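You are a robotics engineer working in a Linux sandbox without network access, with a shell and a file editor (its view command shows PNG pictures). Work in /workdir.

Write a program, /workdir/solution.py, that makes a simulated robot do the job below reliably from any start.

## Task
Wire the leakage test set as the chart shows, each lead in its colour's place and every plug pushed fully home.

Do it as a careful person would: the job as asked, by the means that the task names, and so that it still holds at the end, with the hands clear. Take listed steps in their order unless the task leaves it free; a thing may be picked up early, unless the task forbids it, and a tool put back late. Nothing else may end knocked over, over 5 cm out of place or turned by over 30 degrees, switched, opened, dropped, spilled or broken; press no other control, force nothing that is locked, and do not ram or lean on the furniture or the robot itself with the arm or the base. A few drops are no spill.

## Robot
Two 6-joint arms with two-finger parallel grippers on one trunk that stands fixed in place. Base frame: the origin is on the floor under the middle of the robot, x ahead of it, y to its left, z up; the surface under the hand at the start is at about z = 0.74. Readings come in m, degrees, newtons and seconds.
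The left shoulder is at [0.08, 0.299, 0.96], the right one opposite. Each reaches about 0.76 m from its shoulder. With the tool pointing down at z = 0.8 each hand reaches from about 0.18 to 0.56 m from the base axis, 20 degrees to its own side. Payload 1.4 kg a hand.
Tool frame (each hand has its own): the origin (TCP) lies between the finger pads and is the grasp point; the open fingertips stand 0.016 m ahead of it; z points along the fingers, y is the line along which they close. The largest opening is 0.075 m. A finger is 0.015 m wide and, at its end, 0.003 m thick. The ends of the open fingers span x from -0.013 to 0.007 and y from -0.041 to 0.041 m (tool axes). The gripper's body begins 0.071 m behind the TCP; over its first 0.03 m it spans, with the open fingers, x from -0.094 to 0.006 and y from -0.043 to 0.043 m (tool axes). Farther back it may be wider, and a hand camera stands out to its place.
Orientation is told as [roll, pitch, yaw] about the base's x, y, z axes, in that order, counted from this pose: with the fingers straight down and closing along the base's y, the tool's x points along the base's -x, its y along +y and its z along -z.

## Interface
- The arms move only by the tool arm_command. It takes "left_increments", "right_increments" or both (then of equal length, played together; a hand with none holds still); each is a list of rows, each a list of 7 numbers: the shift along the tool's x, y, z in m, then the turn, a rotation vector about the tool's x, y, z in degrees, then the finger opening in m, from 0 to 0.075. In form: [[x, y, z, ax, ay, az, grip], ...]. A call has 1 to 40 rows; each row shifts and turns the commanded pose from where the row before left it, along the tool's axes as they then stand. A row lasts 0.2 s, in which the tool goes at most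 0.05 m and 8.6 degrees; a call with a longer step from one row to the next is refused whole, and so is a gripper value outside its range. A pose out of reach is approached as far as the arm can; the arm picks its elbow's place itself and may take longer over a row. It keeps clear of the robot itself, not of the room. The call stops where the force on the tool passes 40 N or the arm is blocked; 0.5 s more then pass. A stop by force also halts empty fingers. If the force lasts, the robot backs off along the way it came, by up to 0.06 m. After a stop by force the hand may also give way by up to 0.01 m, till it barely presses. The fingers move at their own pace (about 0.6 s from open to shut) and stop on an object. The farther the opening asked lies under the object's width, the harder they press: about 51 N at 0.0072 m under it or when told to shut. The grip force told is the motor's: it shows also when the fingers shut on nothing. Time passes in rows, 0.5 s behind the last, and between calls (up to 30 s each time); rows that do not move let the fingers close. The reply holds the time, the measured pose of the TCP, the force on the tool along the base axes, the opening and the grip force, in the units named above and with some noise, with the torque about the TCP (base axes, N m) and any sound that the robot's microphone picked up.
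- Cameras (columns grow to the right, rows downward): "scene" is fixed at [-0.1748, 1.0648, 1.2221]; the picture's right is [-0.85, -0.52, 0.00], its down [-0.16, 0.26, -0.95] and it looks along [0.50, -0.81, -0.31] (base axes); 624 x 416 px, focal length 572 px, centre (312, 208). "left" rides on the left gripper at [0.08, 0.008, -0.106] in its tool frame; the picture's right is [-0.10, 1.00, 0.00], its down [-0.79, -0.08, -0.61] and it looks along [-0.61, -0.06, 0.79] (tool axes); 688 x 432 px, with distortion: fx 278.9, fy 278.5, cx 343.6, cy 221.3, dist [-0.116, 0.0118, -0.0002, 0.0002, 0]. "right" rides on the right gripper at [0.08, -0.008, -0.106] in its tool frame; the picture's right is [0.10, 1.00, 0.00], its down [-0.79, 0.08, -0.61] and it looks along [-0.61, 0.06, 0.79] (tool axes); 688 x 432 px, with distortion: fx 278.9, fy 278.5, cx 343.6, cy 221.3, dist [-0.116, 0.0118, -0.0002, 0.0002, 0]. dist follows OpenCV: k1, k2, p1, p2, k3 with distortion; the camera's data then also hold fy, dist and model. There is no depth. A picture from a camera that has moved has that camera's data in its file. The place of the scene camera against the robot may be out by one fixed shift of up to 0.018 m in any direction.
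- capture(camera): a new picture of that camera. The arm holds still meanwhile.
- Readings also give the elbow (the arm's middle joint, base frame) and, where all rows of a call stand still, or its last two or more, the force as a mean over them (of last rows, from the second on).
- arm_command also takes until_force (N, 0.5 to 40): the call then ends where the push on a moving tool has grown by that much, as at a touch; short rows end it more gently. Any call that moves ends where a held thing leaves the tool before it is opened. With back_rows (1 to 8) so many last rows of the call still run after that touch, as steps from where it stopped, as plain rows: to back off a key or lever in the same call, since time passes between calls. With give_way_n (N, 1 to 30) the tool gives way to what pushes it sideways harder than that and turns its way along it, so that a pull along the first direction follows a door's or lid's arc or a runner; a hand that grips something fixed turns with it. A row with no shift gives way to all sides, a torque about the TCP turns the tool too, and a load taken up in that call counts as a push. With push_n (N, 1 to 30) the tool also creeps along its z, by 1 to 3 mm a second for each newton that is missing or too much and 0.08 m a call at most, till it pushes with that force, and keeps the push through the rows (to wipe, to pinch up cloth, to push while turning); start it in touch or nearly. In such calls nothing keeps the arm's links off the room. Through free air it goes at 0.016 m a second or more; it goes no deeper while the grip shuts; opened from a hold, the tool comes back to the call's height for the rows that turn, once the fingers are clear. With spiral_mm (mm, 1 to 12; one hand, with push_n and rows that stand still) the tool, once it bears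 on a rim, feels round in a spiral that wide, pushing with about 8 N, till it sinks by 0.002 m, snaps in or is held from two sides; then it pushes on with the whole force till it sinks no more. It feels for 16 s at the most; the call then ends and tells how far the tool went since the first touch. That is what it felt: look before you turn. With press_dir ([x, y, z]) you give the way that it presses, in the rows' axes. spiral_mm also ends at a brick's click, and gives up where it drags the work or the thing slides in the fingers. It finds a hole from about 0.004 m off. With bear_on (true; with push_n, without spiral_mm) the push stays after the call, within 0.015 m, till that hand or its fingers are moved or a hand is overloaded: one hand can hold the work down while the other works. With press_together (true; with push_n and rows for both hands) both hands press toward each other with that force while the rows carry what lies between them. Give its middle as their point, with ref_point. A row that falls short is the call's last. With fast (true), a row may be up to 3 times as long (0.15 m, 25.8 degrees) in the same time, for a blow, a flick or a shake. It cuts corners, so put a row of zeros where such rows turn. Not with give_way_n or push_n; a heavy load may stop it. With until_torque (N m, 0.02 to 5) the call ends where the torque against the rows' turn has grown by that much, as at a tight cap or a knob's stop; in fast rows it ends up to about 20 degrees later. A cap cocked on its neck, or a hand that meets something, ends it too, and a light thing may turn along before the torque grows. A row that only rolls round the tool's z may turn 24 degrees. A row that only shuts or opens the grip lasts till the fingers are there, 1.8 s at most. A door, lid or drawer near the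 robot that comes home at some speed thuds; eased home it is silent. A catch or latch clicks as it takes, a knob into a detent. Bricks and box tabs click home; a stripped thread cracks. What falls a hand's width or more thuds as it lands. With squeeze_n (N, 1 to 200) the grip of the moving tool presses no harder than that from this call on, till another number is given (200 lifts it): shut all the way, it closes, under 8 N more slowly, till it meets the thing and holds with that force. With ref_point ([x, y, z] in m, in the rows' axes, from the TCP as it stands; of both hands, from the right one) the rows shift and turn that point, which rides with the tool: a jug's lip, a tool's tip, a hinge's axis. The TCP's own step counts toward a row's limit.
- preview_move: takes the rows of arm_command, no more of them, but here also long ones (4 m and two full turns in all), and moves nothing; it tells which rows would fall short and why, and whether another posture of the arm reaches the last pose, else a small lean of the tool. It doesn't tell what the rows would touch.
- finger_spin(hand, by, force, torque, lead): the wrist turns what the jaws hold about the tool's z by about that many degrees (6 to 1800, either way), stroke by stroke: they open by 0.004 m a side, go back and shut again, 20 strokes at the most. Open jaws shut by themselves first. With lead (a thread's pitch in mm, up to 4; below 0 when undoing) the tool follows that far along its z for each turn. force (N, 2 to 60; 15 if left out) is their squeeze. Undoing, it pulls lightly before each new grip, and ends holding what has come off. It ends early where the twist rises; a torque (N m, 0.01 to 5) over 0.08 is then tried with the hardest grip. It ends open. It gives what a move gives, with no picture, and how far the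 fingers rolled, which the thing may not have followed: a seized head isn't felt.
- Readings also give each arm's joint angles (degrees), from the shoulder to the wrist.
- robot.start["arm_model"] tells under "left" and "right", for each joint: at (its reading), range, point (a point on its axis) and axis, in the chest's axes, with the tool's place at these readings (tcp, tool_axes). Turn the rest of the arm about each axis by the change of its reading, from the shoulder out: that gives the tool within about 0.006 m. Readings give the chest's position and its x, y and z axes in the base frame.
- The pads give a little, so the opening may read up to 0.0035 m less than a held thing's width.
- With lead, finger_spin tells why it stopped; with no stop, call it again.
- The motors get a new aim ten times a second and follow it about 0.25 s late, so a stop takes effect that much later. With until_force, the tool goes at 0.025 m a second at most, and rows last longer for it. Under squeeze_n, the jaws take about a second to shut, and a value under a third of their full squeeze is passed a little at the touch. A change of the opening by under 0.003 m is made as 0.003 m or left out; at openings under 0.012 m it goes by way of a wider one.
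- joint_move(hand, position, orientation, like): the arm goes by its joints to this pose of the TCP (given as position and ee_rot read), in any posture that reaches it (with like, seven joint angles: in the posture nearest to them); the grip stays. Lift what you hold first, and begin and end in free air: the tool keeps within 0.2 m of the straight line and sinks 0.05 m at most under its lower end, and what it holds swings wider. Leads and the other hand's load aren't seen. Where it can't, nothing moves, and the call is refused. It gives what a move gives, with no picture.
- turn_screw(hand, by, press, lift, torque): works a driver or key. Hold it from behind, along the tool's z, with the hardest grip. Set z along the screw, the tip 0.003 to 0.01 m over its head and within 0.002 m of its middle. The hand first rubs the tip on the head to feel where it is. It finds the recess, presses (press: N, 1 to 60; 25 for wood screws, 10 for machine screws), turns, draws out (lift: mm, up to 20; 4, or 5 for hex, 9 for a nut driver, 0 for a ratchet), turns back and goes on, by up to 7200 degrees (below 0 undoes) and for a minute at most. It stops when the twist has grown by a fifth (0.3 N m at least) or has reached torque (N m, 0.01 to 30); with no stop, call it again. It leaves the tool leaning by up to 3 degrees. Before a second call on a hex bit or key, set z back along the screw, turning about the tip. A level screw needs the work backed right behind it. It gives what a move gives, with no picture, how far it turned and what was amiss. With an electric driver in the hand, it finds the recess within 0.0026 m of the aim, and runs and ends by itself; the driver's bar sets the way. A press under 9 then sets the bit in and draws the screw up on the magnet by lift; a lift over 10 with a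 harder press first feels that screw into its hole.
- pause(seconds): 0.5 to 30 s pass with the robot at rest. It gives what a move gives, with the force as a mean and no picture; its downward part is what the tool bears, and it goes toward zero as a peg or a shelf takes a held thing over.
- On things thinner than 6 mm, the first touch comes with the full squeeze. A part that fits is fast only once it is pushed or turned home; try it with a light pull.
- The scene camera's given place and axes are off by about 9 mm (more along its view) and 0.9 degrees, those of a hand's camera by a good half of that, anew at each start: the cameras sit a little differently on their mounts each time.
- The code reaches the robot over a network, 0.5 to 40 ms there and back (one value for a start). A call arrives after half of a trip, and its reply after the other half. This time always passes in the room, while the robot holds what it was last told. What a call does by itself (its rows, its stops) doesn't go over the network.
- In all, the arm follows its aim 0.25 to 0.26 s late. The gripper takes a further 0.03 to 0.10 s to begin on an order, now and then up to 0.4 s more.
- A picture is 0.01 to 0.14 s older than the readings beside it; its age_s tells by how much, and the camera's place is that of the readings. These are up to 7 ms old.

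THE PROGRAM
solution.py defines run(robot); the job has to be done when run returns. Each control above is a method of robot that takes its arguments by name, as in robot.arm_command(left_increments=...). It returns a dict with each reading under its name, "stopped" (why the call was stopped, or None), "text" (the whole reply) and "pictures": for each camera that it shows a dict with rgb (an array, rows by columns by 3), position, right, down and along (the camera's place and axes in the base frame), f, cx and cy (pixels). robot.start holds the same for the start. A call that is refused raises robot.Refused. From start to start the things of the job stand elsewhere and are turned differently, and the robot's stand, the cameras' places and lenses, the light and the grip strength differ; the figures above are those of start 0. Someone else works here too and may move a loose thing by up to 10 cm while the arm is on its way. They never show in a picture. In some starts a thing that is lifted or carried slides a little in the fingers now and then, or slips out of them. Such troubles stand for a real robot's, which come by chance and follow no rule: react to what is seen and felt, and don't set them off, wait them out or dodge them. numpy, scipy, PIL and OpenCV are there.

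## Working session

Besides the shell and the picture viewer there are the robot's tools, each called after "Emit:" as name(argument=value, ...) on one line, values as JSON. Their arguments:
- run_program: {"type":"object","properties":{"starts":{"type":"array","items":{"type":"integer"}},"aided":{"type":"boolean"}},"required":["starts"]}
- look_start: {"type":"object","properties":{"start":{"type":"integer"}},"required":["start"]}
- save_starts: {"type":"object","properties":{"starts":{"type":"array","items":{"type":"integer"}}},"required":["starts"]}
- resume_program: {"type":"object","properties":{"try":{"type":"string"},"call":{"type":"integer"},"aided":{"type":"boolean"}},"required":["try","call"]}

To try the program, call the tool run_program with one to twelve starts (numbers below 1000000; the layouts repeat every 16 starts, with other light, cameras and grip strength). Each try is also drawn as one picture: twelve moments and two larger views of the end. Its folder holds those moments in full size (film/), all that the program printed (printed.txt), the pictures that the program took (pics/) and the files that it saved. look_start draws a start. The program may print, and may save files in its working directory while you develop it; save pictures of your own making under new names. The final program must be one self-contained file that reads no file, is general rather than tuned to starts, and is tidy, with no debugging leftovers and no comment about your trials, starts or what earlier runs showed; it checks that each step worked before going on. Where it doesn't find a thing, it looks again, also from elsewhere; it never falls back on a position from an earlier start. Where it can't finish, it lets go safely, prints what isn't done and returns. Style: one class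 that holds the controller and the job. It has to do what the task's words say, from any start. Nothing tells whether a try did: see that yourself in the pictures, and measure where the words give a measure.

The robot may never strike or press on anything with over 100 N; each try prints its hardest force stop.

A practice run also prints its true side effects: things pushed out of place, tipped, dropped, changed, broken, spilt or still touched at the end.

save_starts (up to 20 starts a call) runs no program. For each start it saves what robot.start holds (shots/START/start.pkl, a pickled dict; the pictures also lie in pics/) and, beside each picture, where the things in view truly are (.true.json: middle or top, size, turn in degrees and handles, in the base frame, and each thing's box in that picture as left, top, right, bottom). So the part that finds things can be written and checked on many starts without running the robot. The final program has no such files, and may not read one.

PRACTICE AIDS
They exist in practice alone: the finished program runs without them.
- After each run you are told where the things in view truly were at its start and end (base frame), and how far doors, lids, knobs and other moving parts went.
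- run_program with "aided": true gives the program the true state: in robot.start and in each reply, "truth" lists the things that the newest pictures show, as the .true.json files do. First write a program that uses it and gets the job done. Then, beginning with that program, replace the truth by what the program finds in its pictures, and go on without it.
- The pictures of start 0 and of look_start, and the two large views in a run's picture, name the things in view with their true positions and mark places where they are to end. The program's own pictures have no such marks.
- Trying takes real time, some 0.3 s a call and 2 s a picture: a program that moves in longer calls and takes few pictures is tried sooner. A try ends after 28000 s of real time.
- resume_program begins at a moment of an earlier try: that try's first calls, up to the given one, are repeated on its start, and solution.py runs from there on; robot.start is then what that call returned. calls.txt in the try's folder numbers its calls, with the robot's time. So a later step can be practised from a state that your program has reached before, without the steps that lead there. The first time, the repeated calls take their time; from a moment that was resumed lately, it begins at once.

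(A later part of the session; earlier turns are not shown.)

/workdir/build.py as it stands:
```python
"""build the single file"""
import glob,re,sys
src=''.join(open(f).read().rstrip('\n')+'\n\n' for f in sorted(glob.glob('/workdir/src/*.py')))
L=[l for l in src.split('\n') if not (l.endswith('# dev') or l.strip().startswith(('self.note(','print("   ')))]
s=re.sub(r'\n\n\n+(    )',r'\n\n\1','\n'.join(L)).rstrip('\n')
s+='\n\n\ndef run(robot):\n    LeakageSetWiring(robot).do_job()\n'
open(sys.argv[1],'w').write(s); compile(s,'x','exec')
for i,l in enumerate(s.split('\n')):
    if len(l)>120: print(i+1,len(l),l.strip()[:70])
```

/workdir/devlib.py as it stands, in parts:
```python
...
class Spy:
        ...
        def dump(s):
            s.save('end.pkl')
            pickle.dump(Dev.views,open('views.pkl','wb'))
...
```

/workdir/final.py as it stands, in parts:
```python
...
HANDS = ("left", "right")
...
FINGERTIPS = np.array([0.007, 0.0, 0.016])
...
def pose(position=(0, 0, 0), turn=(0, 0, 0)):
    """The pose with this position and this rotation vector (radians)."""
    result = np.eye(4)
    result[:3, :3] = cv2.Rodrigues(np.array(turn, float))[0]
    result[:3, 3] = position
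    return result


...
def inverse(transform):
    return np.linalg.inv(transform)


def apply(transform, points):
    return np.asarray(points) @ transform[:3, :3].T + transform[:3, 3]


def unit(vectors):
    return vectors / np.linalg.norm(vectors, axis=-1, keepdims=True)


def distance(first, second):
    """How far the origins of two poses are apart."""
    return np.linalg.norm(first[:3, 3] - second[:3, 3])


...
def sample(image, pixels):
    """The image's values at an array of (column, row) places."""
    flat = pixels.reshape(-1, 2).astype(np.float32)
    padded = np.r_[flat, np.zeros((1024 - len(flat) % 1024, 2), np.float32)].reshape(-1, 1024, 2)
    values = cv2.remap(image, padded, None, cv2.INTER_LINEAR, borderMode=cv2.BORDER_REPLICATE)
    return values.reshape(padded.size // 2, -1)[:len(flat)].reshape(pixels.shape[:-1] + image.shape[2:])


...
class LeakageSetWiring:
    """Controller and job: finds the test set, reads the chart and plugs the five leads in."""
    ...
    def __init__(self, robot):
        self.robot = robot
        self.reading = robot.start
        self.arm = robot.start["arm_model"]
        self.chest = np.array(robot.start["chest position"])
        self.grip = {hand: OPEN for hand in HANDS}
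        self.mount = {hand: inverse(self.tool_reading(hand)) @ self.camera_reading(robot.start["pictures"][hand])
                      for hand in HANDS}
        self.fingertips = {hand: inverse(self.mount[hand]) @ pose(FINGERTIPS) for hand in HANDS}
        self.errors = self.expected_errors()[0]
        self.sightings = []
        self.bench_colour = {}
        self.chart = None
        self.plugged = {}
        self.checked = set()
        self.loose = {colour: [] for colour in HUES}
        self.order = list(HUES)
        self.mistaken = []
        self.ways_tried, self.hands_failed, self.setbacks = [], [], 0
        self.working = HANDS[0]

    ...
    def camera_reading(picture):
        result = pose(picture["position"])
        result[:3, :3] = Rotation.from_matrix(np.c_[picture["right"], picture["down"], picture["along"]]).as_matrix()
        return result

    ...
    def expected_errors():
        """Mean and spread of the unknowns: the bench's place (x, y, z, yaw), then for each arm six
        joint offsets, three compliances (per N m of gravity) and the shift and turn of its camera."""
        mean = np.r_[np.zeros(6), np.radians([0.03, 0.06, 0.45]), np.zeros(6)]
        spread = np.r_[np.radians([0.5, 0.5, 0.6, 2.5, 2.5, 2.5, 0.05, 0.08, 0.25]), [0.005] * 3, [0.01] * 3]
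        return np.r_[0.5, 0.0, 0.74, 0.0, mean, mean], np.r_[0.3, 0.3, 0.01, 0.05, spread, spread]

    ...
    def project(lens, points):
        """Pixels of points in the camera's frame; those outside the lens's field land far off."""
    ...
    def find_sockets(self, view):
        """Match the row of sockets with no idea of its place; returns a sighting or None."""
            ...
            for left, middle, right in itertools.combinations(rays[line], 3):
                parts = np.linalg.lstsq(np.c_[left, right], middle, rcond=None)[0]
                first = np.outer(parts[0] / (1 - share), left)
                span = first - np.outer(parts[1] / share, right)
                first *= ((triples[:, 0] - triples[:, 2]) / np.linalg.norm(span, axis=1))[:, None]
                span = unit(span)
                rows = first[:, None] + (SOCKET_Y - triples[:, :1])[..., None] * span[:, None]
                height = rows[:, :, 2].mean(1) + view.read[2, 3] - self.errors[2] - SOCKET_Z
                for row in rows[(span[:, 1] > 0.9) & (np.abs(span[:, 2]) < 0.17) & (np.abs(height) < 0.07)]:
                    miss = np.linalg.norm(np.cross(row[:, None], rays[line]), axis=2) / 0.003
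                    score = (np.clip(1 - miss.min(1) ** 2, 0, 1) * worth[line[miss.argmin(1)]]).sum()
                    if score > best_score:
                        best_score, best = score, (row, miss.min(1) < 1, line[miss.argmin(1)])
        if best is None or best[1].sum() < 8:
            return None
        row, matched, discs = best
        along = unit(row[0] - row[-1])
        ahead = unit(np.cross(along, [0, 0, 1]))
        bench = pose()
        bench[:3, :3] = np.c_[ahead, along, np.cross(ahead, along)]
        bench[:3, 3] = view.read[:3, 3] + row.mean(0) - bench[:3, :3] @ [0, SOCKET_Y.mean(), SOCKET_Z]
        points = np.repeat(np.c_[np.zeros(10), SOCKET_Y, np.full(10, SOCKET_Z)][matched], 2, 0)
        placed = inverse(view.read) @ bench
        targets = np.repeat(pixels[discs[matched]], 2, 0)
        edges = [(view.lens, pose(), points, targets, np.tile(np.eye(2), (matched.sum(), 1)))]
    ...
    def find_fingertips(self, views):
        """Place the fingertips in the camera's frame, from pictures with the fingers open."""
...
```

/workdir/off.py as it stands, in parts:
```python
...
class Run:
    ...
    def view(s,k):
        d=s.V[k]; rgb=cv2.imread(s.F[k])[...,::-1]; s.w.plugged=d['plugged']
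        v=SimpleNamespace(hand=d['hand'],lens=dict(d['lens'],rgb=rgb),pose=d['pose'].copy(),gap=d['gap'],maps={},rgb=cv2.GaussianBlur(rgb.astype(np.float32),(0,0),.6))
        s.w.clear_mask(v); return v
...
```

View /workdir/v/m.png

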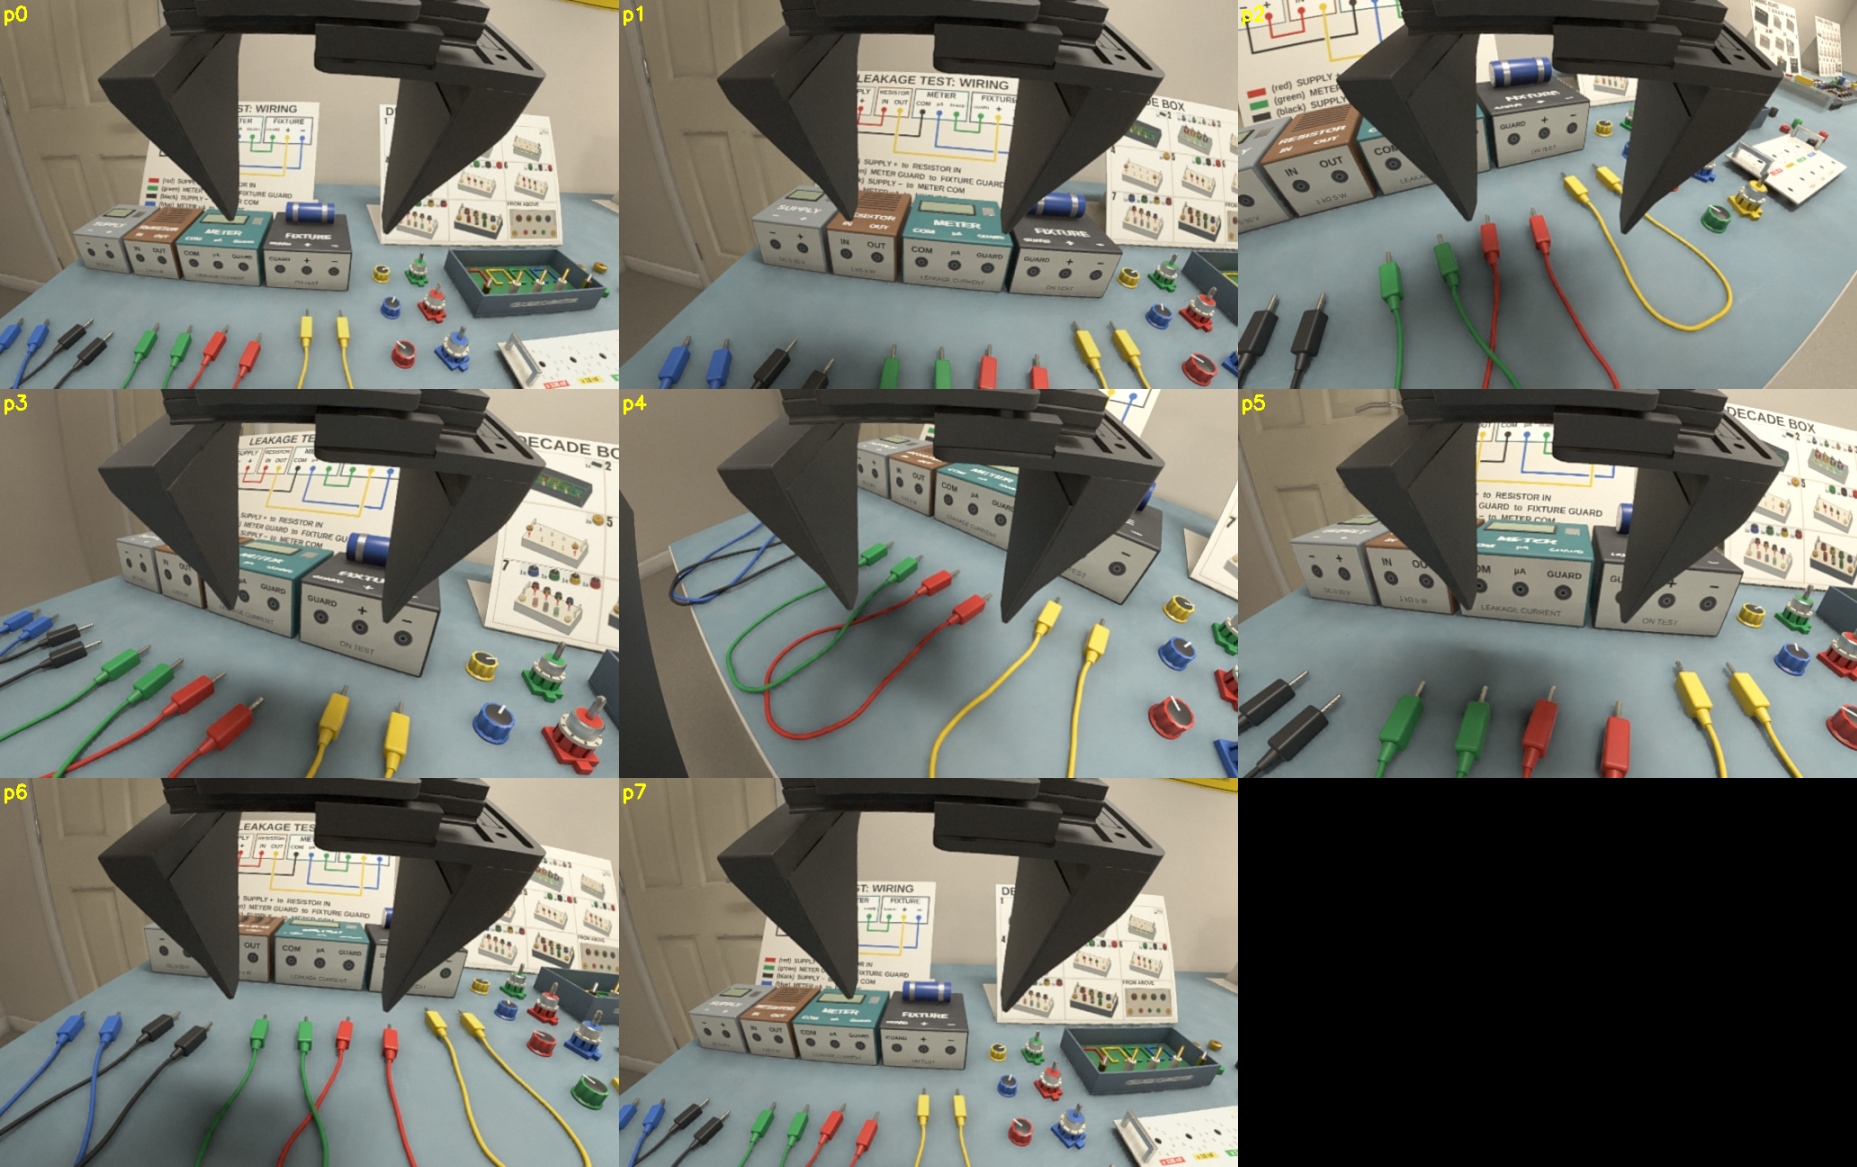

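```bash
cd /workdir && export OMP_NUM_THREADS=1 && cat runs/030_start247/pics/004_right.json; echo; cat runs/030_start247/pics/000_right.json; echo; ls shots | wc -l; grep -n "find_fingertips" -A28 src/2_see.py | head -50
```

```text
{"position": [0.1756, -0.059, 1.0289], "right": [-0.0847, 0.9952, -0.0488], "down": [0.3477, 0.0754, 0.9346], "along": [0.9338, 0.0622, -0.3524], "f": 278.9, "cx": 343.6, "cy": 221.3, "fy": 278.5, "dist": [-0.116, 0.0118, -0.0002, 0.0002, 0], "model": "radial", "age_s": 0.034}
{"position": [0.1925, -0.0306, 1.0946], "right": [-0.1002, 0.995, 0.0], "down": [0.7855, 0.0791, 0.6138], "along": [0.6108, 0.0616, -0.7895], "f": 278.9, "cx": 343.6, "cy": 221.3, "fy": 278.5, "dist": [-0.116, 0.0118, -0.0002, 0.0002, 0], "model": "radial", "age_s": 0.024}
16
257:    def find_fingertips(self, views):
258-        """Place the fingertips in the camera's frame, from pictures with the fingers open."""
259-        hand, lens = views[0].hand, views[0].lens
260-        grey = np.sort([view.rgb.mean(2) / np.median(view.rgb) for view in views], 0)[-2:].mean(0)
261-        nominal = inverse(self.mount[hand]) @ pose(FINGERTIPS)
262-        tips = []
263-        for side in (-1, 1):
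264-            corner = self.project(lens, apply(nominal, [0, side * views[0].gap / 2, 0]))
265-            grid = corner + np.stack(np.meshgrid(*[np.arange(-34, 34, 0.25)] * 2), -1)
266-            patch = sample(grey.astype(np.float32), grid)
267-            dark = patch < (np.percentile(patch, 4) + np.percentile(patch, 70)) / 2
268-            labels = cv2.connectedComponents(dark.astype(np.uint8))[1]
269-            finger = grid[labels == np.bincount(labels[-1], dark[-1]).argmax()]
270-            end = finger[finger[:, 1] < finger[:, 1].min() + 1.6]
271-            tips.append([end[:, 0].mean(), finger[:, 1].min()])
272-        rays = self.rays(lens, tips)
273-        across = nominal[:3, 1]
274-        depths = np.linalg.lstsq(np.c_[-rays[0], rays[1]], across * (views[0].gap + 0.0022), rcond=None)[0]
275-        found = nominal.copy()
276-        found[:3, 3] = depths @ rays / 2
277-        if distance(found, nominal) > 0.02:
278-            return False
279-        self.fingertips[hand] = found
280-        return True
281-
```

Emit:
save_starts(starts=[247])

```text
shots/247: start.pkl, pics/000_scene.true.json, pics/000_right.true.json, pics/000_left.true.json
```

```bash
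cd /workdir && export OMP_NUM_THREADS=1 && cat > t33.py <<'E'
import pickle,glob,json,cv2,numpy as np
from types import SimpleNamespace as NS
np.set_printoptions(suppress=True,precision=4,linewidth=170)
G={}; exec(open('final.py').read(),G); globals().update(G)
st=pickle.load(open('shots/247/start.pkl','rb'))
w=LeakageSetWiring(NS(start=st))
F=sorted(glob.glob('runs/030_start247/pics/0*_right.png'))[1:8]
views=[NS(hand='right',lens=json.load(open(f[:-3]+'json')),rgb=cv2.GaussianBlur(cv2.imread(f)[...,::-1].astype(np.float32),(0,0),.6),gap=.075) for f in F]
hand,lens='right',views[0].lens
grey = np.sort([view.rgb.mean(2) / np.median(view.rgb) for view in views], 0)[-2:].mean(0)
nominal = inverse(w.mount[hand]) @ pose(FINGERTIPS)
print(nominal, inverse(w.mount['left'])@pose(FINGERTIPS), w.mount[hand],sep='\n')
im=cv2.cvtColor(np.clip(grey*150,0,255).astype(np.uint8),8); tips=[]
for side in (-1,1):
    corner = w.project(lens, apply(nominal, [0, side * views[0].gap / 2, 0])); print(corner)
    grid = corner + np.stack(np.meshgrid(*[np.arange(-34, 34, 0.25)] * 2), -1)
    patch = sample(grey.astype(np.float32), grid)
    dark = patch < (np.percentile(patch, 4) + np.percentile(patch, 70)) / 2
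    labels = cv2.connectedComponents(dark.astype(np.uint8))[1]
    finger = grid[labels == np.bincount(labels[-1], dark[-1]).argmax()]
    end = finger[finger[:, 1] < finger[:, 1].min() + 1.6]
    tips.append([end[:, 0].mean(), finger[:, 1].min()]); print(tips[-1])
    c=corner.astype(int); cv2.rectangle(im,tuple((c-34).tolist()),tuple((c+34).tolist()),(0,255,0)); cv2.circle(im,tuple(np.int32(tips[-1]).tolist()),2,(0,0,255))
rays = w.rays(lens, tips)
depths = np.linalg.lstsq(np.c_[-rays[0], rays[1]], nominal[:3,1] * (views[0].gap + 0.0022), rcond=None)[0]
print(depths@rays/2-nominal[:3,3])
cv2.imwrite('v/m.png',cv2.resize(im,None,fx=2,fy=2))
E
python3 t33.py
```

```text
[[ 0.0967  0.9953 -0.0004  0.0009]
 [-0.7879  0.0764 -0.6111 -0.0167]
 [-0.6082  0.0594  0.7916  0.1419]
 [ 0.      0.      0.      1.    ]]
[[-0.0973  0.9953  0.0001  0.0002]
 [-0.7879 -0.077  -0.611  -0.0174]
 [-0.6081 -0.0595  0.7916  0.1415]
 [ 0.      0.      0.      1.    ]]
[[ 0.0967 -0.7879 -0.6082  0.0801]
 [ 0.9953  0.0764  0.0594 -0.008 ]
 [-0.0004 -0.6111  0.7916 -0.1065]
 [ 0.      0.      0.      1.    ]]
[271.5253 182.7278]
[np.float64(257.7123164935512), np.float64(171.4778151022414)]
[416.864  194.8473]
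[np.float64(431.351492474379), np.float64(185.59729061823003)]
[ 0.0002 -0.0022 -0.0202]
```

View /workdir/v/m.png

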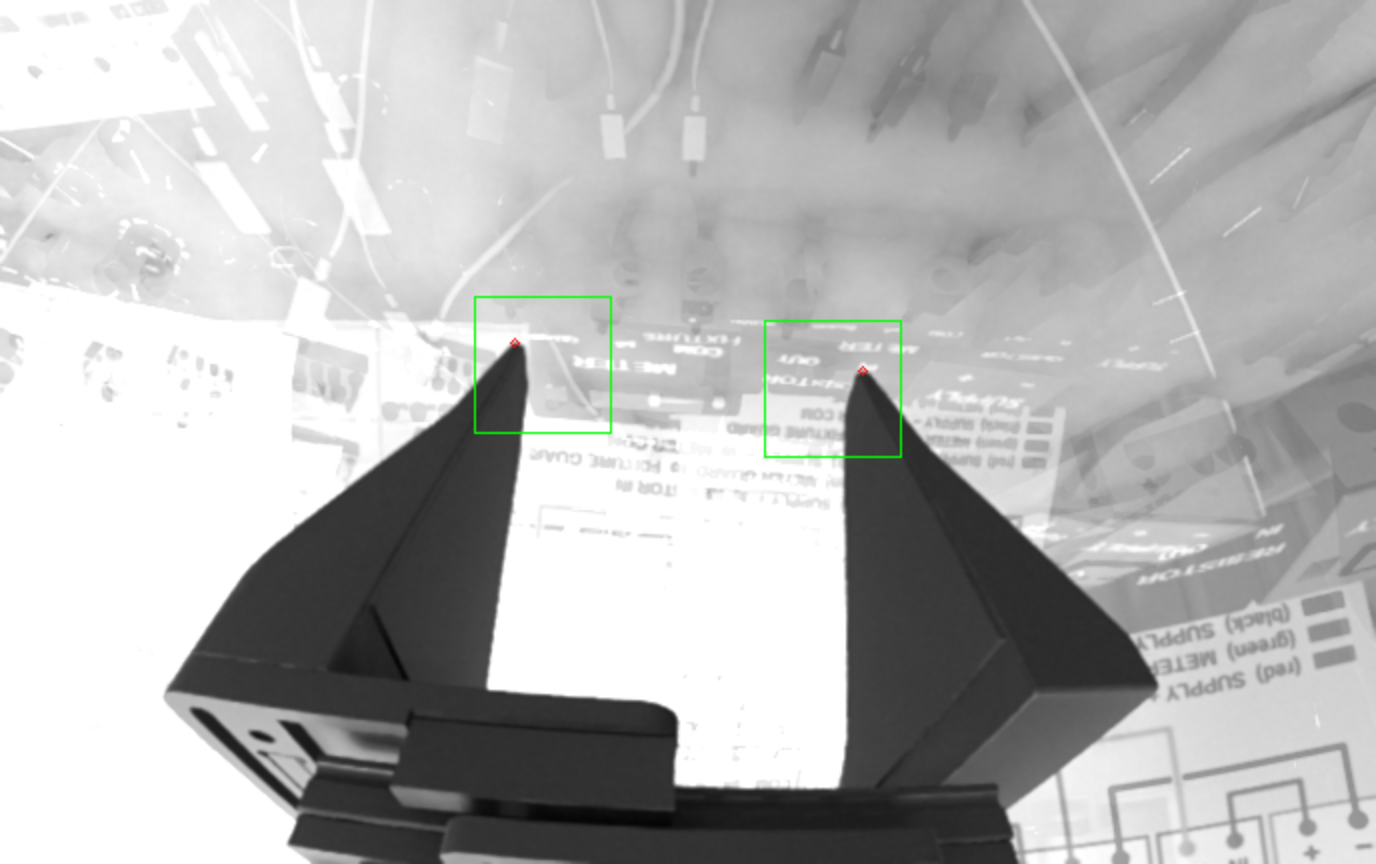

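Emit:
save_starts(starts=[300,301,302,303,304,305,306,307,308,309,310,311,312,313,314,315,316,317,318,319])

```text
shots/300: start.pkl, pics/000_scene.true.json, pics/000_right.true.json, pics/000_left.true.json
shots/301: start.pkl, pics/000_scene.true.json, pics/000_right.true.json, pics/000_left.true.json
shots/302: start.pkl, pics/000_scene.true.json, pics/000_right.true.json, pics/000_left.true.json
shots/303: start.pkl, pics/000_scene.true.json, pics/000_right.true.json, pics/000_left.true.json
shots/304: start.pkl, pics/000_scene.true.json, pics/000_right.true.json, pics/000_left.true.json
shots/305: start.pkl, pics/000_scene.true.json, pics/000_right.true.json, pics/000_left.true.json
shots/306: start.pkl, pics/000_scene.true.json, pics/000_right.true.json, pics/000_left.true.json
shots/307: start.pkl, pics/000_scene.true.json, pics/000_right.true.json, pics/000_left.true.json
shots/308: start.pkl, pics/000_scene.true.json, pics/000_right.true.json, pics/000_left.true.json
shots/309: start.pkl, pics/000_scene.true.json, pics/000_right.true.json, pics/000_left.true.json
shots/310: start.pkl, pics/000_scene.true.json, pics/000_right.true.json, pics/000_left.true.json
shots/311: start.pkl, pics/000_scene.true.json, pics/000_right.true.json, pics/000_left.true.json
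shots/312: start.pkl, pics/000_scene.true.json, pics/000_right.true.json, pics/000_left.true.json
shots/313: start.pkl, pics/000_scene.true.json, pics/000_right.true.json, pics/000_left.true.json
shots/314: start.pkl, pics/000_scene.true.json, pics/000_right.true.json, pics/000_left.true.json
shots/315: start.pkl, pics/000_scene.true.json, pics/000_right.true.json, pics/000_left.true.json
shots/316: start.pkl, pics/000_scene.true.json, pics/000_right.true.json, pics/000_left.true.json
shots/317: start.pkl, pics/000_scene.true.json, pics/000_right.true.json, pics/000_left.true.json
shots/318: start.pkl, pics/000_scene.true.json, pics/000_right.true.json, pics/000_left.true.json
shots/319: start.pkl, pics/000_scene.true.json, pics/000_right.true.json, pics/000_left.true.json
```

Emit:
save_starts(starts=[320,321,322,323,324,325,326,327,328,329,330,331,332,333,334,335,336,337,338,339])

```text
shots/320: start.pkl, pics/000_scene.true.json, pics/000_right.true.json, pics/000_left.true.json
shots/321: start.pkl, pics/000_scene.true.json, pics/000_right.true.json, pics/000_left.true.json
shots/322: start.pkl, pics/000_scene.true.json, pics/000_right.true.json, pics/000_left.true.json
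shots/323: start.pkl, pics/000_scene.true.json, pics/000_right.true.json, pics/000_left.true.json
shots/324: start.pkl, pics/000_scene.true.json, pics/000_right.true.json, pics/000_left.true.json
shots/325: start.pkl, pics/000_scene.true.json, pics/000_right.true.json, pics/000_left.true.json
shots/326: start.pkl, pics/000_scene.true.json, pics/000_right.true.json, pics/000_left.true.json
shots/327: start.pkl, pics/000_scene.true.json, pics/000_right.true.json, pics/000_left.true.json
shots/328: start.pkl, pics/000_scene.true.json, pics/000_right.true.json, pics/000_left.true.json
shots/329: start.pkl, pics/000_scene.true.json, pics/000_right.true.json, pics/000_left.true.json
shots/330: start.pkl, pics/000_scene.true.json, pics/000_right.true.json, pics/000_left.true.json
shots/331: start.pkl, pics/000_scene.true.json, pics/000_right.true.json, pics/000_left.true.json
shots/332: start.pkl, pics/000_scene.true.json, pics/000_right.true.json, pics/000_left.true.json
shots/333: start.pkl, pics/000_scene.true.json, pics/000_right.true.json, pics/000_left.true.json
shots/334: start.pkl, pics/000_scene.true.json, pics/000_right.true.json, pics/000_left.true.json
shots/335: start.pkl, pics/000_scene.true.json, pics/000_right.true.json, pics/000_left.true.json
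shots/336: start.pkl, pics/000_scene.true.json, pics/000_right.true.json, pics/000_left.true.json
shots/337: start.pkl, pics/000_scene.true.json, pics/000_right.true.json, pics/000_left.true.json
shots/338: start.pkl, pics/000_scene.true.json, pics/000_right.true.json, pics/000_left.true.json
shots/339: start.pkl, pics/000_scene.true.json, pics/000_right.true.json, pics/000_left.true.json
```

Emit:
save_starts(starts=[340,341,342,343,344,345,346,347,348,349,350,351,352,353,354,355,356,357,358,359])

```text
shots/340: start.pkl, pics/000_scene.true.json, pics/000_right.true.json, pics/000_left.true.json
shots/341: start.pkl, pics/000_scene.true.json, pics/000_right.true.json, pics/000_left.true.json
shots/342: start.pkl, pics/000_scene.true.json, pics/000_right.true.json, pics/000_left.true.json
shots/343: start.pkl, pics/000_scene.true.json, pics/000_right.true.json, pics/000_left.true.json
shots/344: start.pkl, pics/000_scene.true.json, pics/000_right.true.json, pics/000_left.true.json
shots/345: start.pkl, pics/000_scene.true.json, pics/000_right.true.json, pics/000_left.true.json
shots/346: start.pkl, pics/000_scene.true.json, pics/000_right.true.json, pics/000_left.true.json
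shots/347: start.pkl, pics/000_scene.true.json, pics/000_right.true.json, pics/000_left.true.json
shots/348: start.pkl, pics/000_scene.true.json, pics/000_right.true.json, pics/000_left.true.json
shots/349: start.pkl, pics/000_scene.true.json, pics/000_right.true.json, pics/000_left.true.json
shots/350: start.pkl, pics/000_scene.true.json, pics/000_right.true.json, pics/000_left.true.json
shots/351: start.pkl, pics/000_scene.true.json, pics/000_right.true.json, pics/000_left.true.json
shots/352: start.pkl, pics/000_scene.true.json, pics/000_right.true.json, pics/000_left.true.json
shots/353: start.pkl, pics/000_scene.true.json, pics/000_right.true.json, pics/000_left.true.json
shots/354: start.pkl, pics/000_scene.true.json, pics/000_right.true.json, pics/000_left.true.json
shots/355: start.pkl, pics/000_scene.true.json, pics/000_right.true.json, pics/000_left.true.json
shots/356: start.pkl, pics/000_scene.true.json, pics/000_right.true.json, pics/000_left.true.json
shots/357: start.pkl, pics/000_scene.true.json, pics/000_right.true.json, pics/000_left.true.json
shots/358: start.pkl, pics/000_scene.true.json, pics/000_right.true.json, pics/000_left.true.json
shots/359: start.pkl, pics/000_scene.true.json, pics/000_right.true.json, pics/000_left.true.json
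```

Emit:
save_starts(starts=[360,361,362,363,364,365,366,367,368,369,370,371,372,373,374,375,376,377,378,379])

```text
shots/360: start.pkl, pics/000_scene.true.json, pics/000_right.true.json, pics/000_left.true.json
shots/361: start.pkl, pics/000_scene.true.json, pics/000_right.true.json, pics/000_left.true.json
shots/362: start.pkl, pics/000_scene.true.json, pics/000_right.true.json, pics/000_left.true.json
shots/363: start.pkl, pics/000_scene.true.json, pics/000_right.true.json, pics/000_left.true.json
shots/364: start.pkl, pics/000_scene.true.json, pics/000_right.true.json, pics/000_left.true.json
shots/365: start.pkl, pics/000_scene.true.json, pics/000_right.true.json, pics/000_left.true.json
shots/366: start.pkl, pics/000_scene.true.json, pics/000_right.true.json, pics/000_left.true.json
shots/367: start.pkl, pics/000_scene.true.json, pics/000_right.true.json, pics/000_left.true.json
shots/368: start.pkl, pics/000_scene.true.json, pics/000_right.true.json, pics/000_left.true.json
shots/369: start.pkl, pics/000_scene.true.json, pics/000_right.true.json, pics/000_left.true.json
shots/370: start.pkl, pics/000_scene.true.json, pics/000_right.true.json, pics/000_left.true.json
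shots/371: start.pkl, pics/000_scene.true.json, pics/000_right.true.json, pics/000_left.true.json
shots/372: start.pkl, pics/000_scene.true.json, pics/000_right.true.json, pics/000_left.true.json
shots/373: start.pkl, pics/000_scene.true.json, pics/000_right.true.json, pics/000_left.true.json
shots/374: start.pkl, pics/000_scene.true.json, pics/000_right.true.json, pics/000_left.true.json
shots/375: start.pkl, pics/000_scene.true.json, pics/000_right.true.json, pics/000_left.true.json
shots/376: start.pkl, pics/000_scene.true.json, pics/000_right.true.json, pics/000_left.true.json
shots/377: start.pkl, pics/000_scene.true.json, pics/000_right.true.json, pics/000_left.true.json
shots/378: start.pkl, pics/000_scene.true.json, pics/000_right.true.json, pics/000_left.true.json
shots/379: start.pkl, pics/000_scene.true.json, pics/000_right.true.json, pics/000_left.true.json
```

Emit:
save_starts(starts=[380,381,382,383,384,385,386,387,388,389,390,391,392,393,394,395,396,397,398,399])

```text
shots/380: start.pkl, pics/000_scene.true.json, pics/000_right.true.json, pics/000_left.true.json
shots/381: start.pkl, pics/000_scene.true.json, pics/000_right.true.json, pics/000_left.true.json
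shots/382: start.pkl, pics/000_scene.true.json, pics/000_right.true.json, pics/000_left.true.json
shots/383: start.pkl, pics/000_scene.true.json, pics/000_right.true.json, pics/000_left.true.json
shots/384: start.pkl, pics/000_scene.true.json, pics/000_right.true.json, pics/000_left.true.json
shots/385: start.pkl, pics/000_scene.true.json, pics/000_right.true.json, pics/000_left.true.json
shots/386: start.pkl, pics/000_scene.true.json, pics/000_right.true.json, pics/000_left.true.json
shots/387: start.pkl, pics/000_scene.true.json, pics/000_right.true.json, pics/000_left.true.json
shots/388: start.pkl, pics/000_scene.true.json, pics/000_right.true.json, pics/000_left.true.json
shots/389: start.pkl, pics/000_scene.true.json, pics/000_right.true.json, pics/000_left.true.json
shots/390: start.pkl, pics/000_scene.true.json, pics/000_right.true.json, pics/000_left.true.json
shots/391: start.pkl, pics/000_scene.true.json, pics/000_right.true.json, pics/000_left.true.json
shots/392: start.pkl, pics/000_scene.true.json, pics/000_right.true.json, pics/000_left.true.json
shots/393: start.pkl, pics/000_scene.true.json, pics/000_right.true.json, pics/000_left.true.json
shots/394: start.pkl, pics/000_scene.true.json, pics/000_right.true.json, pics/000_left.true.json
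shots/395: start.pkl, pics/000_scene.true.json, pics/000_right.true.json, pics/000_left.true.json
shots/396: start.pkl, pics/000_scene.true.json, pics/000_right.true.json, pics/000_left.true.json
shots/397: start.pkl, pics/000_scene.true.json, pics/000_right.true.json, pics/000_left.true.json
shots/398: start.pkl, pics/000_scene.true.json, pics/000_right.true.json, pics/000_left.true.json
shots/399: start.pkl, pics/000_scene.true.json, pics/000_right.true.json, pics/000_left.true.json
```

Emit:
save_starts(starts=[400,401,402,403,404,405,406,407,408,409,410,411,412,413,414,415,416,417,418,419])

```text
shots/400: start.pkl, pics/000_scene.true.json, pics/000_right.true.json, pics/000_left.true.json
shots/401: start.pkl, pics/000_scene.true.json, pics/000_right.true.json, pics/000_left.true.json
shots/402: start.pkl, pics/000_scene.true.json, pics/000_right.true.json, pics/000_left.true.json
shots/403: start.pkl, pics/000_scene.true.json, pics/000_right.true.json, pics/000_left.true.json
shots/404: start.pkl, pics/000_scene.true.json, pics/000_right.true.json, pics/000_left.true.json
shots/405: start.pkl, pics/000_scene.true.json, pics/000_right.true.json, pics/000_left.true.json
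shots/406: start.pkl, pics/000_scene.true.json, pics/000_right.true.json, pics/000_left.true.json
shots/407: start.pkl, pics/000_scene.true.json, pics/000_right.true.json, pics/000_left.true.json
shots/408: start.pkl, pics/000_scene.true.json, pics/000_right.true.json, pics/000_left.true.json
shots/409: start.pkl, pics/000_scene.true.json, pics/000_right.true.json, pics/000_left.true.json
shots/410: start.pkl, pics/000_scene.true.json, pics/000_right.true.json, pics/000_left.true.json
shots/411: start.pkl, pics/000_scene.true.json, pics/000_right.true.json, pics/000_left.true.json
shots/412: start.pkl, pics/000_scene.true.json, pics/000_right.true.json, pics/000_left.true.json
shots/413: start.pkl, pics/000_scene.true.json, pics/000_right.true.json, pics/000_left.true.json
shots/414: start.pkl, pics/000_scene.true.json, pics/000_right.true.json, pics/000_left.true.json
shots/415: start.pkl, pics/000_scene.true.json, pics/000_right.true.json, pics/000_left.true.json
shots/416: start.pkl, pics/000_scene.true.json, pics/000_right.true.json, pics/000_left.true.json
shots/417: start.pkl, pics/000_scene.true.json, pics/000_right.true.json, pics/000_left.true.json
shots/418: start.pkl, pics/000_scene.true.json, pics/000_right.true.json, pics/000_left.true.json
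shots/419: start.pkl, pics/000_scene.true.json, pics/000_right.true.json, pics/000_left.true.json
```

Emit:
save_starts(starts=[420,421,422,423,424,425,426,427,428,429,430,431,432,433,434,435,436,437,438,439])

```text
shots/420: start.pkl, pics/000_scene.true.json, pics/000_right.true.json, pics/000_left.true.json
shots/421: start.pkl, pics/000_scene.true.json, pics/000_right.true.json, pics/000_left.true.json
shots/422: start.pkl, pics/000_scene.true.json, pics/000_right.true.json, pics/000_left.true.json
shots/423: start.pkl, pics/000_scene.true.json, pics/000_right.true.json, pics/000_left.true.json
shots/424: start.pkl, pics/000_scene.true.json, pics/000_right.true.json, pics/000_left.true.json
shots/425: start.pkl, pics/000_scene.true.json, pics/000_right.true.json, pics/000_left.true.json
shots/426: start.pkl, pics/000_scene.true.json, pics/000_right.true.json, pics/000_left.true.json
shots/427: start.pkl, pics/000_scene.true.json, pics/000_right.true.json, pics/000_left.true.json
shots/428: start.pkl, pics/000_scene.true.json, pics/000_right.true.json, pics/000_left.true.json
shots/429: start.pkl, pics/000_scene.true.json, pics/000_right.true.json, pics/000_left.true.json
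shots/430: start.pkl, pics/000_scene.true.json, pics/000_right.true.json, pics/000_left.true.json
shots/431: start.pkl, pics/000_scene.true.json, pics/000_right.true.json, pics/000_left.true.json
shots/432: start.pkl, pics/000_scene.true.json, pics/000_right.true.json, pics/000_left.true.json
shots/433: start.pkl, pics/000_scene.true.json, pics/000_right.true.json, pics/000_left.true.json
shots/434: start.pkl, pics/000_scene.true.json, pics/000_right.true.json, pics/000_left.true.json
shots/435: start.pkl, pics/000_scene.true.json, pics/000_right.true.json, pics/000_left.true.json
shots/436: start.pkl, pics/000_scene.true.json, pics/000_right.true.json, pics/000_left.true.json
shots/437: start.pkl, pics/000_scene.true.json, pics/000_right.true.json, pics/000_left.true.json
shots/438: start.pkl, pics/000_scene.true.json, pics/000_right.true.json, pics/000_left.true.json
shots/439: start.pkl, pics/000_scene.true.json, pics/000_right.true.json, pics/000_left.true.json
```

Emit:
save_starts(starts=[440,441,442,443,444,445,446,447,448,449,450,451,452,453,454,455,456,457,458,459])

```text
shots/440: start.pkl, pics/000_scene.true.json, pics/000_right.true.json, pics/000_left.true.json
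shots/441: start.pkl, pics/000_scene.true.json, pics/000_right.true.json, pics/000_left.true.json
shots/442: start.pkl, pics/000_scene.true.json, pics/000_right.true.json, pics/000_left.true.json
shots/443: start.pkl, pics/000_scene.true.json, pics/000_right.true.json, pics/000_left.true.json
shots/444: start.pkl, pics/000_scene.true.json, pics/000_right.true.json, pics/000_left.true.json
shots/445: start.pkl, pics/000_scene.true.json, pics/000_right.true.json, pics/000_left.true.json
shots/446: start.pkl, pics/000_scene.true.json, pics/000_right.true.json, pics/000_left.true.json
shots/447: start.pkl, pics/000_scene.true.json, pics/000_right.true.json, pics/000_left.true.json
shots/448: start.pkl, pics/000_scene.true.json, pics/000_right.true.json, pics/000_left.true.json
shots/449: start.pkl, pics/000_scene.true.json, pics/000_right.true.json, pics/000_left.true.json
shots/450: start.pkl, pics/000_scene.true.json, pics/000_right.true.json, pics/000_left.true.json
shots/451: start.pkl, pics/000_scene.true.json, pics/000_right.true.json, pics/000_left.true.json
shots/452: start.pkl, pics/000_scene.true.json, pics/000_right.true.json, pics/000_left.true.json
shots/453: start.pkl, pics/000_scene.true.json, pics/000_right.true.json, pics/000_left.true.json
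shots/454: start.pkl, pics/000_scene.true.json, pics/000_right.true.json, pics/000_left.true.json
shots/455: start.pkl, pics/000_scene.true.json, pics/000_right.true.json, pics/000_left.true.json
shots/456: start.pkl, pics/000_scene.true.json, pics/000_right.true.json, pics/000_left.true.json
shots/457: start.pkl, pics/000_scene.true.json, pics/000_right.true.json, pics/000_left.true.json
shots/458: start.pkl, pics/000_scene.true.json, pics/000_right.true.json, pics/000_left.true.json
shots/459: start.pkl, pics/000_scene.true.json, pics/000_right.true.json, pics/000_left.true.json
```

```bash
cd /workdir && export OMP_NUM_THREADS=1 && cat > t34.py <<'E'
import pickle,glob,json,cv2,numpy as np,os
from types import SimpleNamespace as NS
np.set_printoptions(suppress=True,precision=3,linewidth=170)
G={}; exec(open('final.py').read().replace('distance(found, nominal) > 0.02','False'),G); globals().update(G)
R=[]
for d in sorted(glob.glob('shots/*'),key=lambda d:int(d.split('/')[1])):
    n=int(d.split('/')[1]); st=pickle.load(open(d+'/start.pkl','rb')); w=LeakageSetWiring(NS(start=st))
    for hand in HANDS:
        P=st['pictures'][hand]; raw=np.asarray(P['rgb'],np.float32)
        v=NS(hand=hand,lens=P,rgb=cv2.GaussianBlur(raw,(0,0),.6),gap=.075)
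        nom=w.fingertips[hand].copy(); w.find_fingertips([v,v]); off=(w.fingertips[hand]-nom)[:3,3]*1e3
        g=raw.mean(2); hp=g-cv2.medianBlur(g,3)
        noise=np.sqrt(np.mean(np.sort((g-cv2.blur(g,(3,3))).ravel()**2)[:g.size*2//3]))
        gr=np.hypot(*np.gradient(g)); sm=np.hypot(*np.gradient(cv2.GaussianBlur(g,(0,0),2))); m=sm>np.percentile(sm,98)
        sharp=np.sqrt((gr[m]**2).mean()/(sm[m]**2).mean())
        px=raw.reshape(-1,3); L=np.log(px+5); hue=np.c_[L[:,0]-L[:,1],L[:,2]-L[:,1]]
        bm=(hue[:,1]-hue[:,0]>np.percentile(hue[:,1]-hue[:,0],75)); bench=np.median(px[bm],0)
        R.append([n,HANDS.index(hand),*off,bench.mean(),np.log(bench[0]/bench[1]),np.log(bench[2]/bench[1]),noise,sharp,P['f'],P['cx'],P['cy'],P['dist'][0],(raw>253).any(2).mean(),st['chest position'][2]])
R=np.array(R); pickle.dump(R,open('cams.pkl','wb'))
names='x y z bright rg bg noise sharp f cx cy k1 sat chest'.split()
for i,nm in enumerate(names):
    c=R[:,i+2]; o=np.argsort(c)
    print(nm,np.percentile(c,[0,2,16,50,84,98,100]),'lo',['%d%s'%(R[k,0],'lr'[int(R[k,1])]) for k in o[:5]],'hi',['%d%s'%(R[k,0],'lr'[int(R[k,1])]) for k in o[::-1][:5]])
E
python3 t34.py
```

```text
x [-12.877  -8.394  -4.212  -0.061   3.544   9.028  15.133] lo ['340l', '390r', '324l', '392l', '325r'] hi ['15l', '303l', '422l', '319l', '342l']
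y [-16.107 -10.786  -5.851  -0.258   3.896   6.821  12.549] lo ['313l', '337l', '406l', '1l', '6l'] hi ['453l', '381r', '446l', '420l', '356l']
z [-36.313 -29.433 -16.251  -4.137   5.532  46.564  63.804] lo ['455l', '385l', '369l', '389l', '327l'] hi ['357r', '389r', '5r', '421r', '309r']
bright [ 85.333 108.02  121.32  137.667 156.507 179.587 218.333] lo ['359r', '452r', '13r', '429r', '12r'] hi ['456r', '428r', '373r', '370r', '383r']
rg [-0.256 -0.234 -0.191 -0.151 -0.115 -0.074 -0.043] lo ['391r', '396l', '317r', '370l', '347r'] hi ['316r', '6l', '335l', '14l', '450r']
bg [-0.06  -0.016  0.017  0.051  0.087  0.126  0.154] lo ['406l', '338r', '305l', '447l', '335l'] hi ['355r', '1r', '355l', '347r', '391r']
noise [0.372 0.389 0.467 0.666 1.022 1.196 1.235] lo ['406r', '438l', '388l', '358l', '399l'] hi ['444l', '306r', '350r', '404l', '445r']
sharp [1.612 1.691 1.849 2.065 2.251 2.456 2.563] lo ['427r', '317l', '322r', '407l', '329l'] hi ['15l', '347l', '345l', '447l', '6l']
f [278.9 278.9 278.9 278.9 278.9 278.9 278.9] lo ['0l', '0r', '1l', '1r', '2l'] hi ['459r', '459l', '458r', '458l', '457r']
cx [343.6 343.6 343.6 343.6 343.6 343.6 343.6] lo ['0l', '0r', '1l', '1r', '2l'] hi ['459r', '459l', '458r', '458l', '457r']
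cy [221.3 221.3 221.3 221.3 221.3 221.3 221.3] lo ['0l', '0r', '1l', '1r', '2l'] hi ['459r', '459l', '458r', '458l', '457r']
k1 [-0.116 -0.116 -0.116 -0.116 -0.116 -0.116 -0.116] lo ['0l', '0r', '1l', '1r', '2l'] hi ['459r', '459l', '458r', '458l', '457r']
sat [0.    0.    0.    0.007 0.045 0.08  0.12 ] lo ['0l', '0r', '302r', '303r', '432l'] hi ['373r', '456r', '396r', '300r', '394r']
chest [0.96 0.96 0.96 0.96 0.96 0.96 0.96] lo ['424r', '424l', '14r', '14l', '425r'] hi ['406r', '406l', '362r', '362l', '307r']
```

```bash
cd /workdir && export OMP_NUM_THREADS=1 && cat > t35.py <<'E'
import pickle,glob,json,cv2,numpy as np,os,sys
from types import SimpleNamespace as NS
np.set_printoptions(suppress=True,precision=1,linewidth=170)
G={}; exec(open(sys.argv[1] if len(sys.argv)>1 else 'final.py').read().replace('distance(found, nominal) > 0.02','False'),G); globals().update(G)
st=pickle.load(open('shots/247/start.pkl','rb'))
R={}
for d in sorted(glob.glob('runs/0[123]*'))[::-1]:
    n=int(d.split('start')[1].split('_')[0])
    if (n,0) in R or not os.path.exists(d+'/pics/004_right.png'): continue
    for hand in HANDS:
        F=sorted(glob.glob(d+'/pics/0*_%s.png'%hand))[1:8]
        if len(F)<7: continue
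        w=LeakageSetWiring(NS(start=st))
        views=[NS(hand=hand,lens=json.load(open(f[:-3]+'json')),rgb=cv2.GaussianBlur(cv2.imread(f)[...,::-1].astype(np.float32),(0,0),.6),gap=.075) for f in F]
        nom=w.fingertips[hand].copy(); ok=w.find_fingertips(views); R[n,HANDS.index(hand)]=(w.fingertips[hand]-nom)[:3,3]*1e3
        if not ok: print('fail',n,hand)
A=np.array(list(R.values())); K=list(R)
print(len(A),A.mean(0),A.std(0)); 
for i in range(3):
    o=np.argsort(A[:,i]); print([(K[k],round(A[k,i],1).item()) for k in np.r_[o[:5],o[-5:]]])
pickle.dump(R,open('tips%s.pkl'%(sys.argv[2] if len(sys.argv)>2 else ''),'wb'))
E
python3 t35.py
```

```text
53 [-1.   1.  -1.5] [2.6 3.  5.5]
[((26, 1), -8.5), ((15, 1), -5.5), ((1, 0), -5.1), ((203, 1), -4.4), ((123, 0), -4.4), ((201, 0), 2.5), ((207, 1), 2.9), ((127, 0), 3.4), ((13, 0), 3.4), ((15, 0), 4.9)]
[((223, 1), -4.5), ((28, 1), -3.8), ((31, 1), -3.5), ((9, 0), -3.1), ((11, 1), -3.0), ((26, 0), 5.7), ((21, 1), 5.7), ((230, 1), 5.8), ((11, 0), 6.1), ((15, 0), 9.2)]
[((247, 1), -20.2), ((46, 1), -10.3), ((203, 1), -10.0), ((207, 1), -9.0), ((201, 0), -8.5), ((223, 0), 6.0), ((131, 0), 6.3), ((100, 0), 8.1), ((207, 0), 9.2), ((7, 1), 9.4)]
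```

```bash
cd /workdir && export OMP_NUM_THREADS=1 && nproc && cat > t36.py <<'E'
import pickle,glob,json,cv2,numpy as np,os,sys
from types import SimpleNamespace as NS
from multiprocessing import Pool
np.set_printoptions(suppress=True,precision=3,linewidth=170)
src=open('final.py').read()
if len(sys.argv)>1: src=src.replace('< 0.17) & (np.abs(height) < 0.07)','< 0.26) & (np.abs(height) < 0.1)')
src=src.replace("        row, matched, discs = best\n","        row, matched, discs = best; view.row=row; view.m=matched.sum(); view.sc=best_score\n")
G={}; exec(src,G); globals().update(G)
st=pickle.load(open('shots/247/start.pkl','rb'))
def one(a):
    n,hand,F=a; out=[]
    for f in F:
        w=LeakageSetWiring(NS(start=st)); L=json.load(open(f[:-3]+'json'))
        v=NS(hand=hand,lens=L,read=w.camera_reading(L),rgb=cv2.GaussianBlur(cv2.imread(f)[...,::-1].astype(np.float32),(0,0),.6),gap=.075,posture=None)
        s=w.find_sockets(v)
        out.append(None if not s else [*unit(v.row[0]-v.row[-1]),v.row[:,2].mean()+v.read[2,3]-.78,v.m,v.sc,*(v.row.mean(0)+v.read[:3,3])[:2]])
    return n,hand,out
J={}
for d in sorted(glob.glob('runs/0[23]*'))[::-1]:
    n=int(d.split('start')[1].split('_')[0])
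    for hand in HANDS:
        F=[f for f in sorted(glob.glob(d+'/pics/0??_%s.png'%hand)) if '/000_' not in f][:7]
        if len(F)==7 and int(F[0].split('/')[-1][:3])<40 and (n,hand) not in J and 'resum' not in d and open(d+'/calls.txt').read().count('\n')>400: J[n,hand]=(n,hand,F[:2])
with Pool(4) as p: R=p.map(one,list(J.values()))
pickle.dump(R,open('sock%d.pkl'%len(sys.argv),'wb'))
print(len(R),'none first',[(n,h) for n,h,o in R if o[0] is None],'none second',[(n,h) for n,h,o in R if o[1] is None])
A=np.array([o[0] for n,h,o in R if o[0]]); print(A.mean(0),A.std(0),A.min(0),A.max(0),sep='\n')
E
time python3 t36.py; python3 t36.py w
```

```text
1
109 none first [] none second []
[-0.019  0.998 -0.027  0.003 10.     9.56   0.518  0.02 ]
[0.037 0.002 0.037 0.009 0.    0.169 0.027 0.059]
[-0.101  0.991 -0.108 -0.023 10.     9.015  0.466 -0.094]
[ 0.072  1.     0.047  0.022 10.     9.905  0.56   0.138]
109 none first [] none second []
[-0.019  0.998 -0.027  0.003 10.     9.56   0.518  0.02 ]
[0.037 0.002 0.037 0.009 0.    0.169 0.027 0.059]
[-0.101  0.991 -0.108 -0.023 10.     9.015  0.466 -0.094]
[ 0.072  1.     0.047  0.022 10.     9.905  0.56   0.138]
real	0m45.040s
user	1m21.336s
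sys	0m6.269s
```

```bash
cd /workdir && export OMP_NUM_THREADS=1 && cp final.py final_030.py && python3 - <<'E'
import glob
def sub(old,new):
    n=0
    for p in glob.glob('src/*.py'):
        s=open(p).read()
        if old in s: n+=s.count(old); open(p,'w').write(s.replace(old,new))
    print(n,old[:50])
sub('if distance(found, nominal) > 0.02:','if distance(found, nominal) > 0.04:')
sub('(np.abs(span[:, 2]) < 0.17)','(np.abs(span[:, 2]) < 0.26)')
sub('0.05, 0.08, 0.25]), [0.005] * 3, [0.01] * 3]','0.05, 0.08, 0.25]), 0.005, 0.005, 0.008, [0.01] * 3]')
E
python3 build.py final_new.py; python3 chk.py final_new.py; diff final.py final_new.py; cat full.py; python3 - <<'E'
import pickle,numpy as np
R=pickle.load(open('cams.pkl','rb')); names='x y z bright rg bg noise sharp f cx cy k1 sat chest'.split()
for h in (0,1):
    A=R[(R[:,1]==h)&(R[:,0]>=300)]
    for nm in ('bright','rg','bg','noise','sharp','sat'):
        c=A[:,2+names.index(nm)]; o=np.argsort(c)
        print('lr'[h],nm,[(int(A[k,0]),round(c[k],2).item()) for k in np.r_[o[:3],o[-3:]]])
E
```

```text
1 if distance(found, nominal) > 0.02:
1 (np.abs(span[:, 2]) < 0.17)
1 0.05, 0.08, 0.25]), [0.005] * 3, [0.01] * 3]
missing attrs [] unused methods ['do_job']
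unused globals ['run']
long lines 0 total 1590
211c211
<         spread = np.r_[np.radians([0.5, 0.5, 0.6, 2.5, 2.5, 2.5, 0.05, 0.08, 0.25]), [0.005] * 3, [0.01] * 3]
---
>         spread = np.r_[np.radians([0.5, 0.5, 0.6, 2.5, 2.5, 2.5, 0.05, 0.08, 0.25]), 0.005, 0.005, 0.008, [0.01] * 3]
502c502
<                 for row in rows[(span[:, 1] > 0.9) & (np.abs(span[:, 2]) < 0.17) & (np.abs(height) < 0.07)]:
---
>                 for row in rows[(span[:, 1] > 0.9) & (np.abs(span[:, 2]) < 0.26) & (np.abs(height) < 0.07)]:
563c563
<         if distance(found, nominal) > 0.02:
---
>         if distance(found, nominal) > 0.04:
import sys,traceback,time; sys.path.insert(0,'/workdir')
from devlib import *
exec(source())
def run(robot):
    t0=time.time(); r=Spy(robot); w=dev_class(globals())(r); f=None
    try:
        w.do_job(); print(w.order); f=sorted(set(range(10))-w.checked)
    except Exception: traceback.print_exc(file=sys.stdout)
    w.dump(); import resource; print('real',round(time.time()-t0),round(time.process_time()),resource.getrusage(0).ru_maxrss>>10); print(' '*3000,'faulty',f)
l bright [(390, 113.67), (362, 114.67), (378, 115.67), (340, 178.0), (410, 178.33), (406, 180.0)]
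l rg [(396, -0.25), (370, -0.24), (348, -0.23), (409, -0.07), (425, -0.07), (335, -0.07)]
l bg [(406, -0.06), (305, -0.03), (447, -0.03), (390, 0.13), (408, 0.13), (355, 0.14)]
l noise [(438, 0.37), (388, 0.38), (358, 0.38), (397, 1.19), (404, 1.23), (444, 1.23)]
l sharp [(317, 1.64), (407, 1.67), (329, 1.67), (447, 2.54), (345, 2.54), (347, 2.55)]
l sat [(330, 0.0), (331, 0.0), (321, 0.0), (359, 0.06), (405, 0.06), (401, 0.07)]
r bright [(359, 85.33), (452, 94.67), (429, 102.67), (373, 189.33), (428, 193.0), (456, 218.33)]
r rg [(391, -0.26), (317, -0.24), (347, -0.24), (384, -0.07), (450, -0.07), (316, -0.04)]
r bg [(338, -0.03), (409, -0.02), (326, -0.01), (391, 0.14), (347, 0.14), (355, 0.15)]
r noise [(406, 0.37), (355, 0.39), (454, 0.39), (445, 1.21), (350, 1.23), (306, 1.23)]
r sharp [(427, 1.61), (322, 1.66), (406, 1.68), (409, 2.45), (359, 2.45), (388, 2.46)]
r sat [(303, 0.0), (302, 0.0), (327, 0.0), (396, 0.1), (456, 0.11), (373, 0.12)]
```

```bash
cd /workdir && cp full.py solution.py
```

```text
(no output)
```

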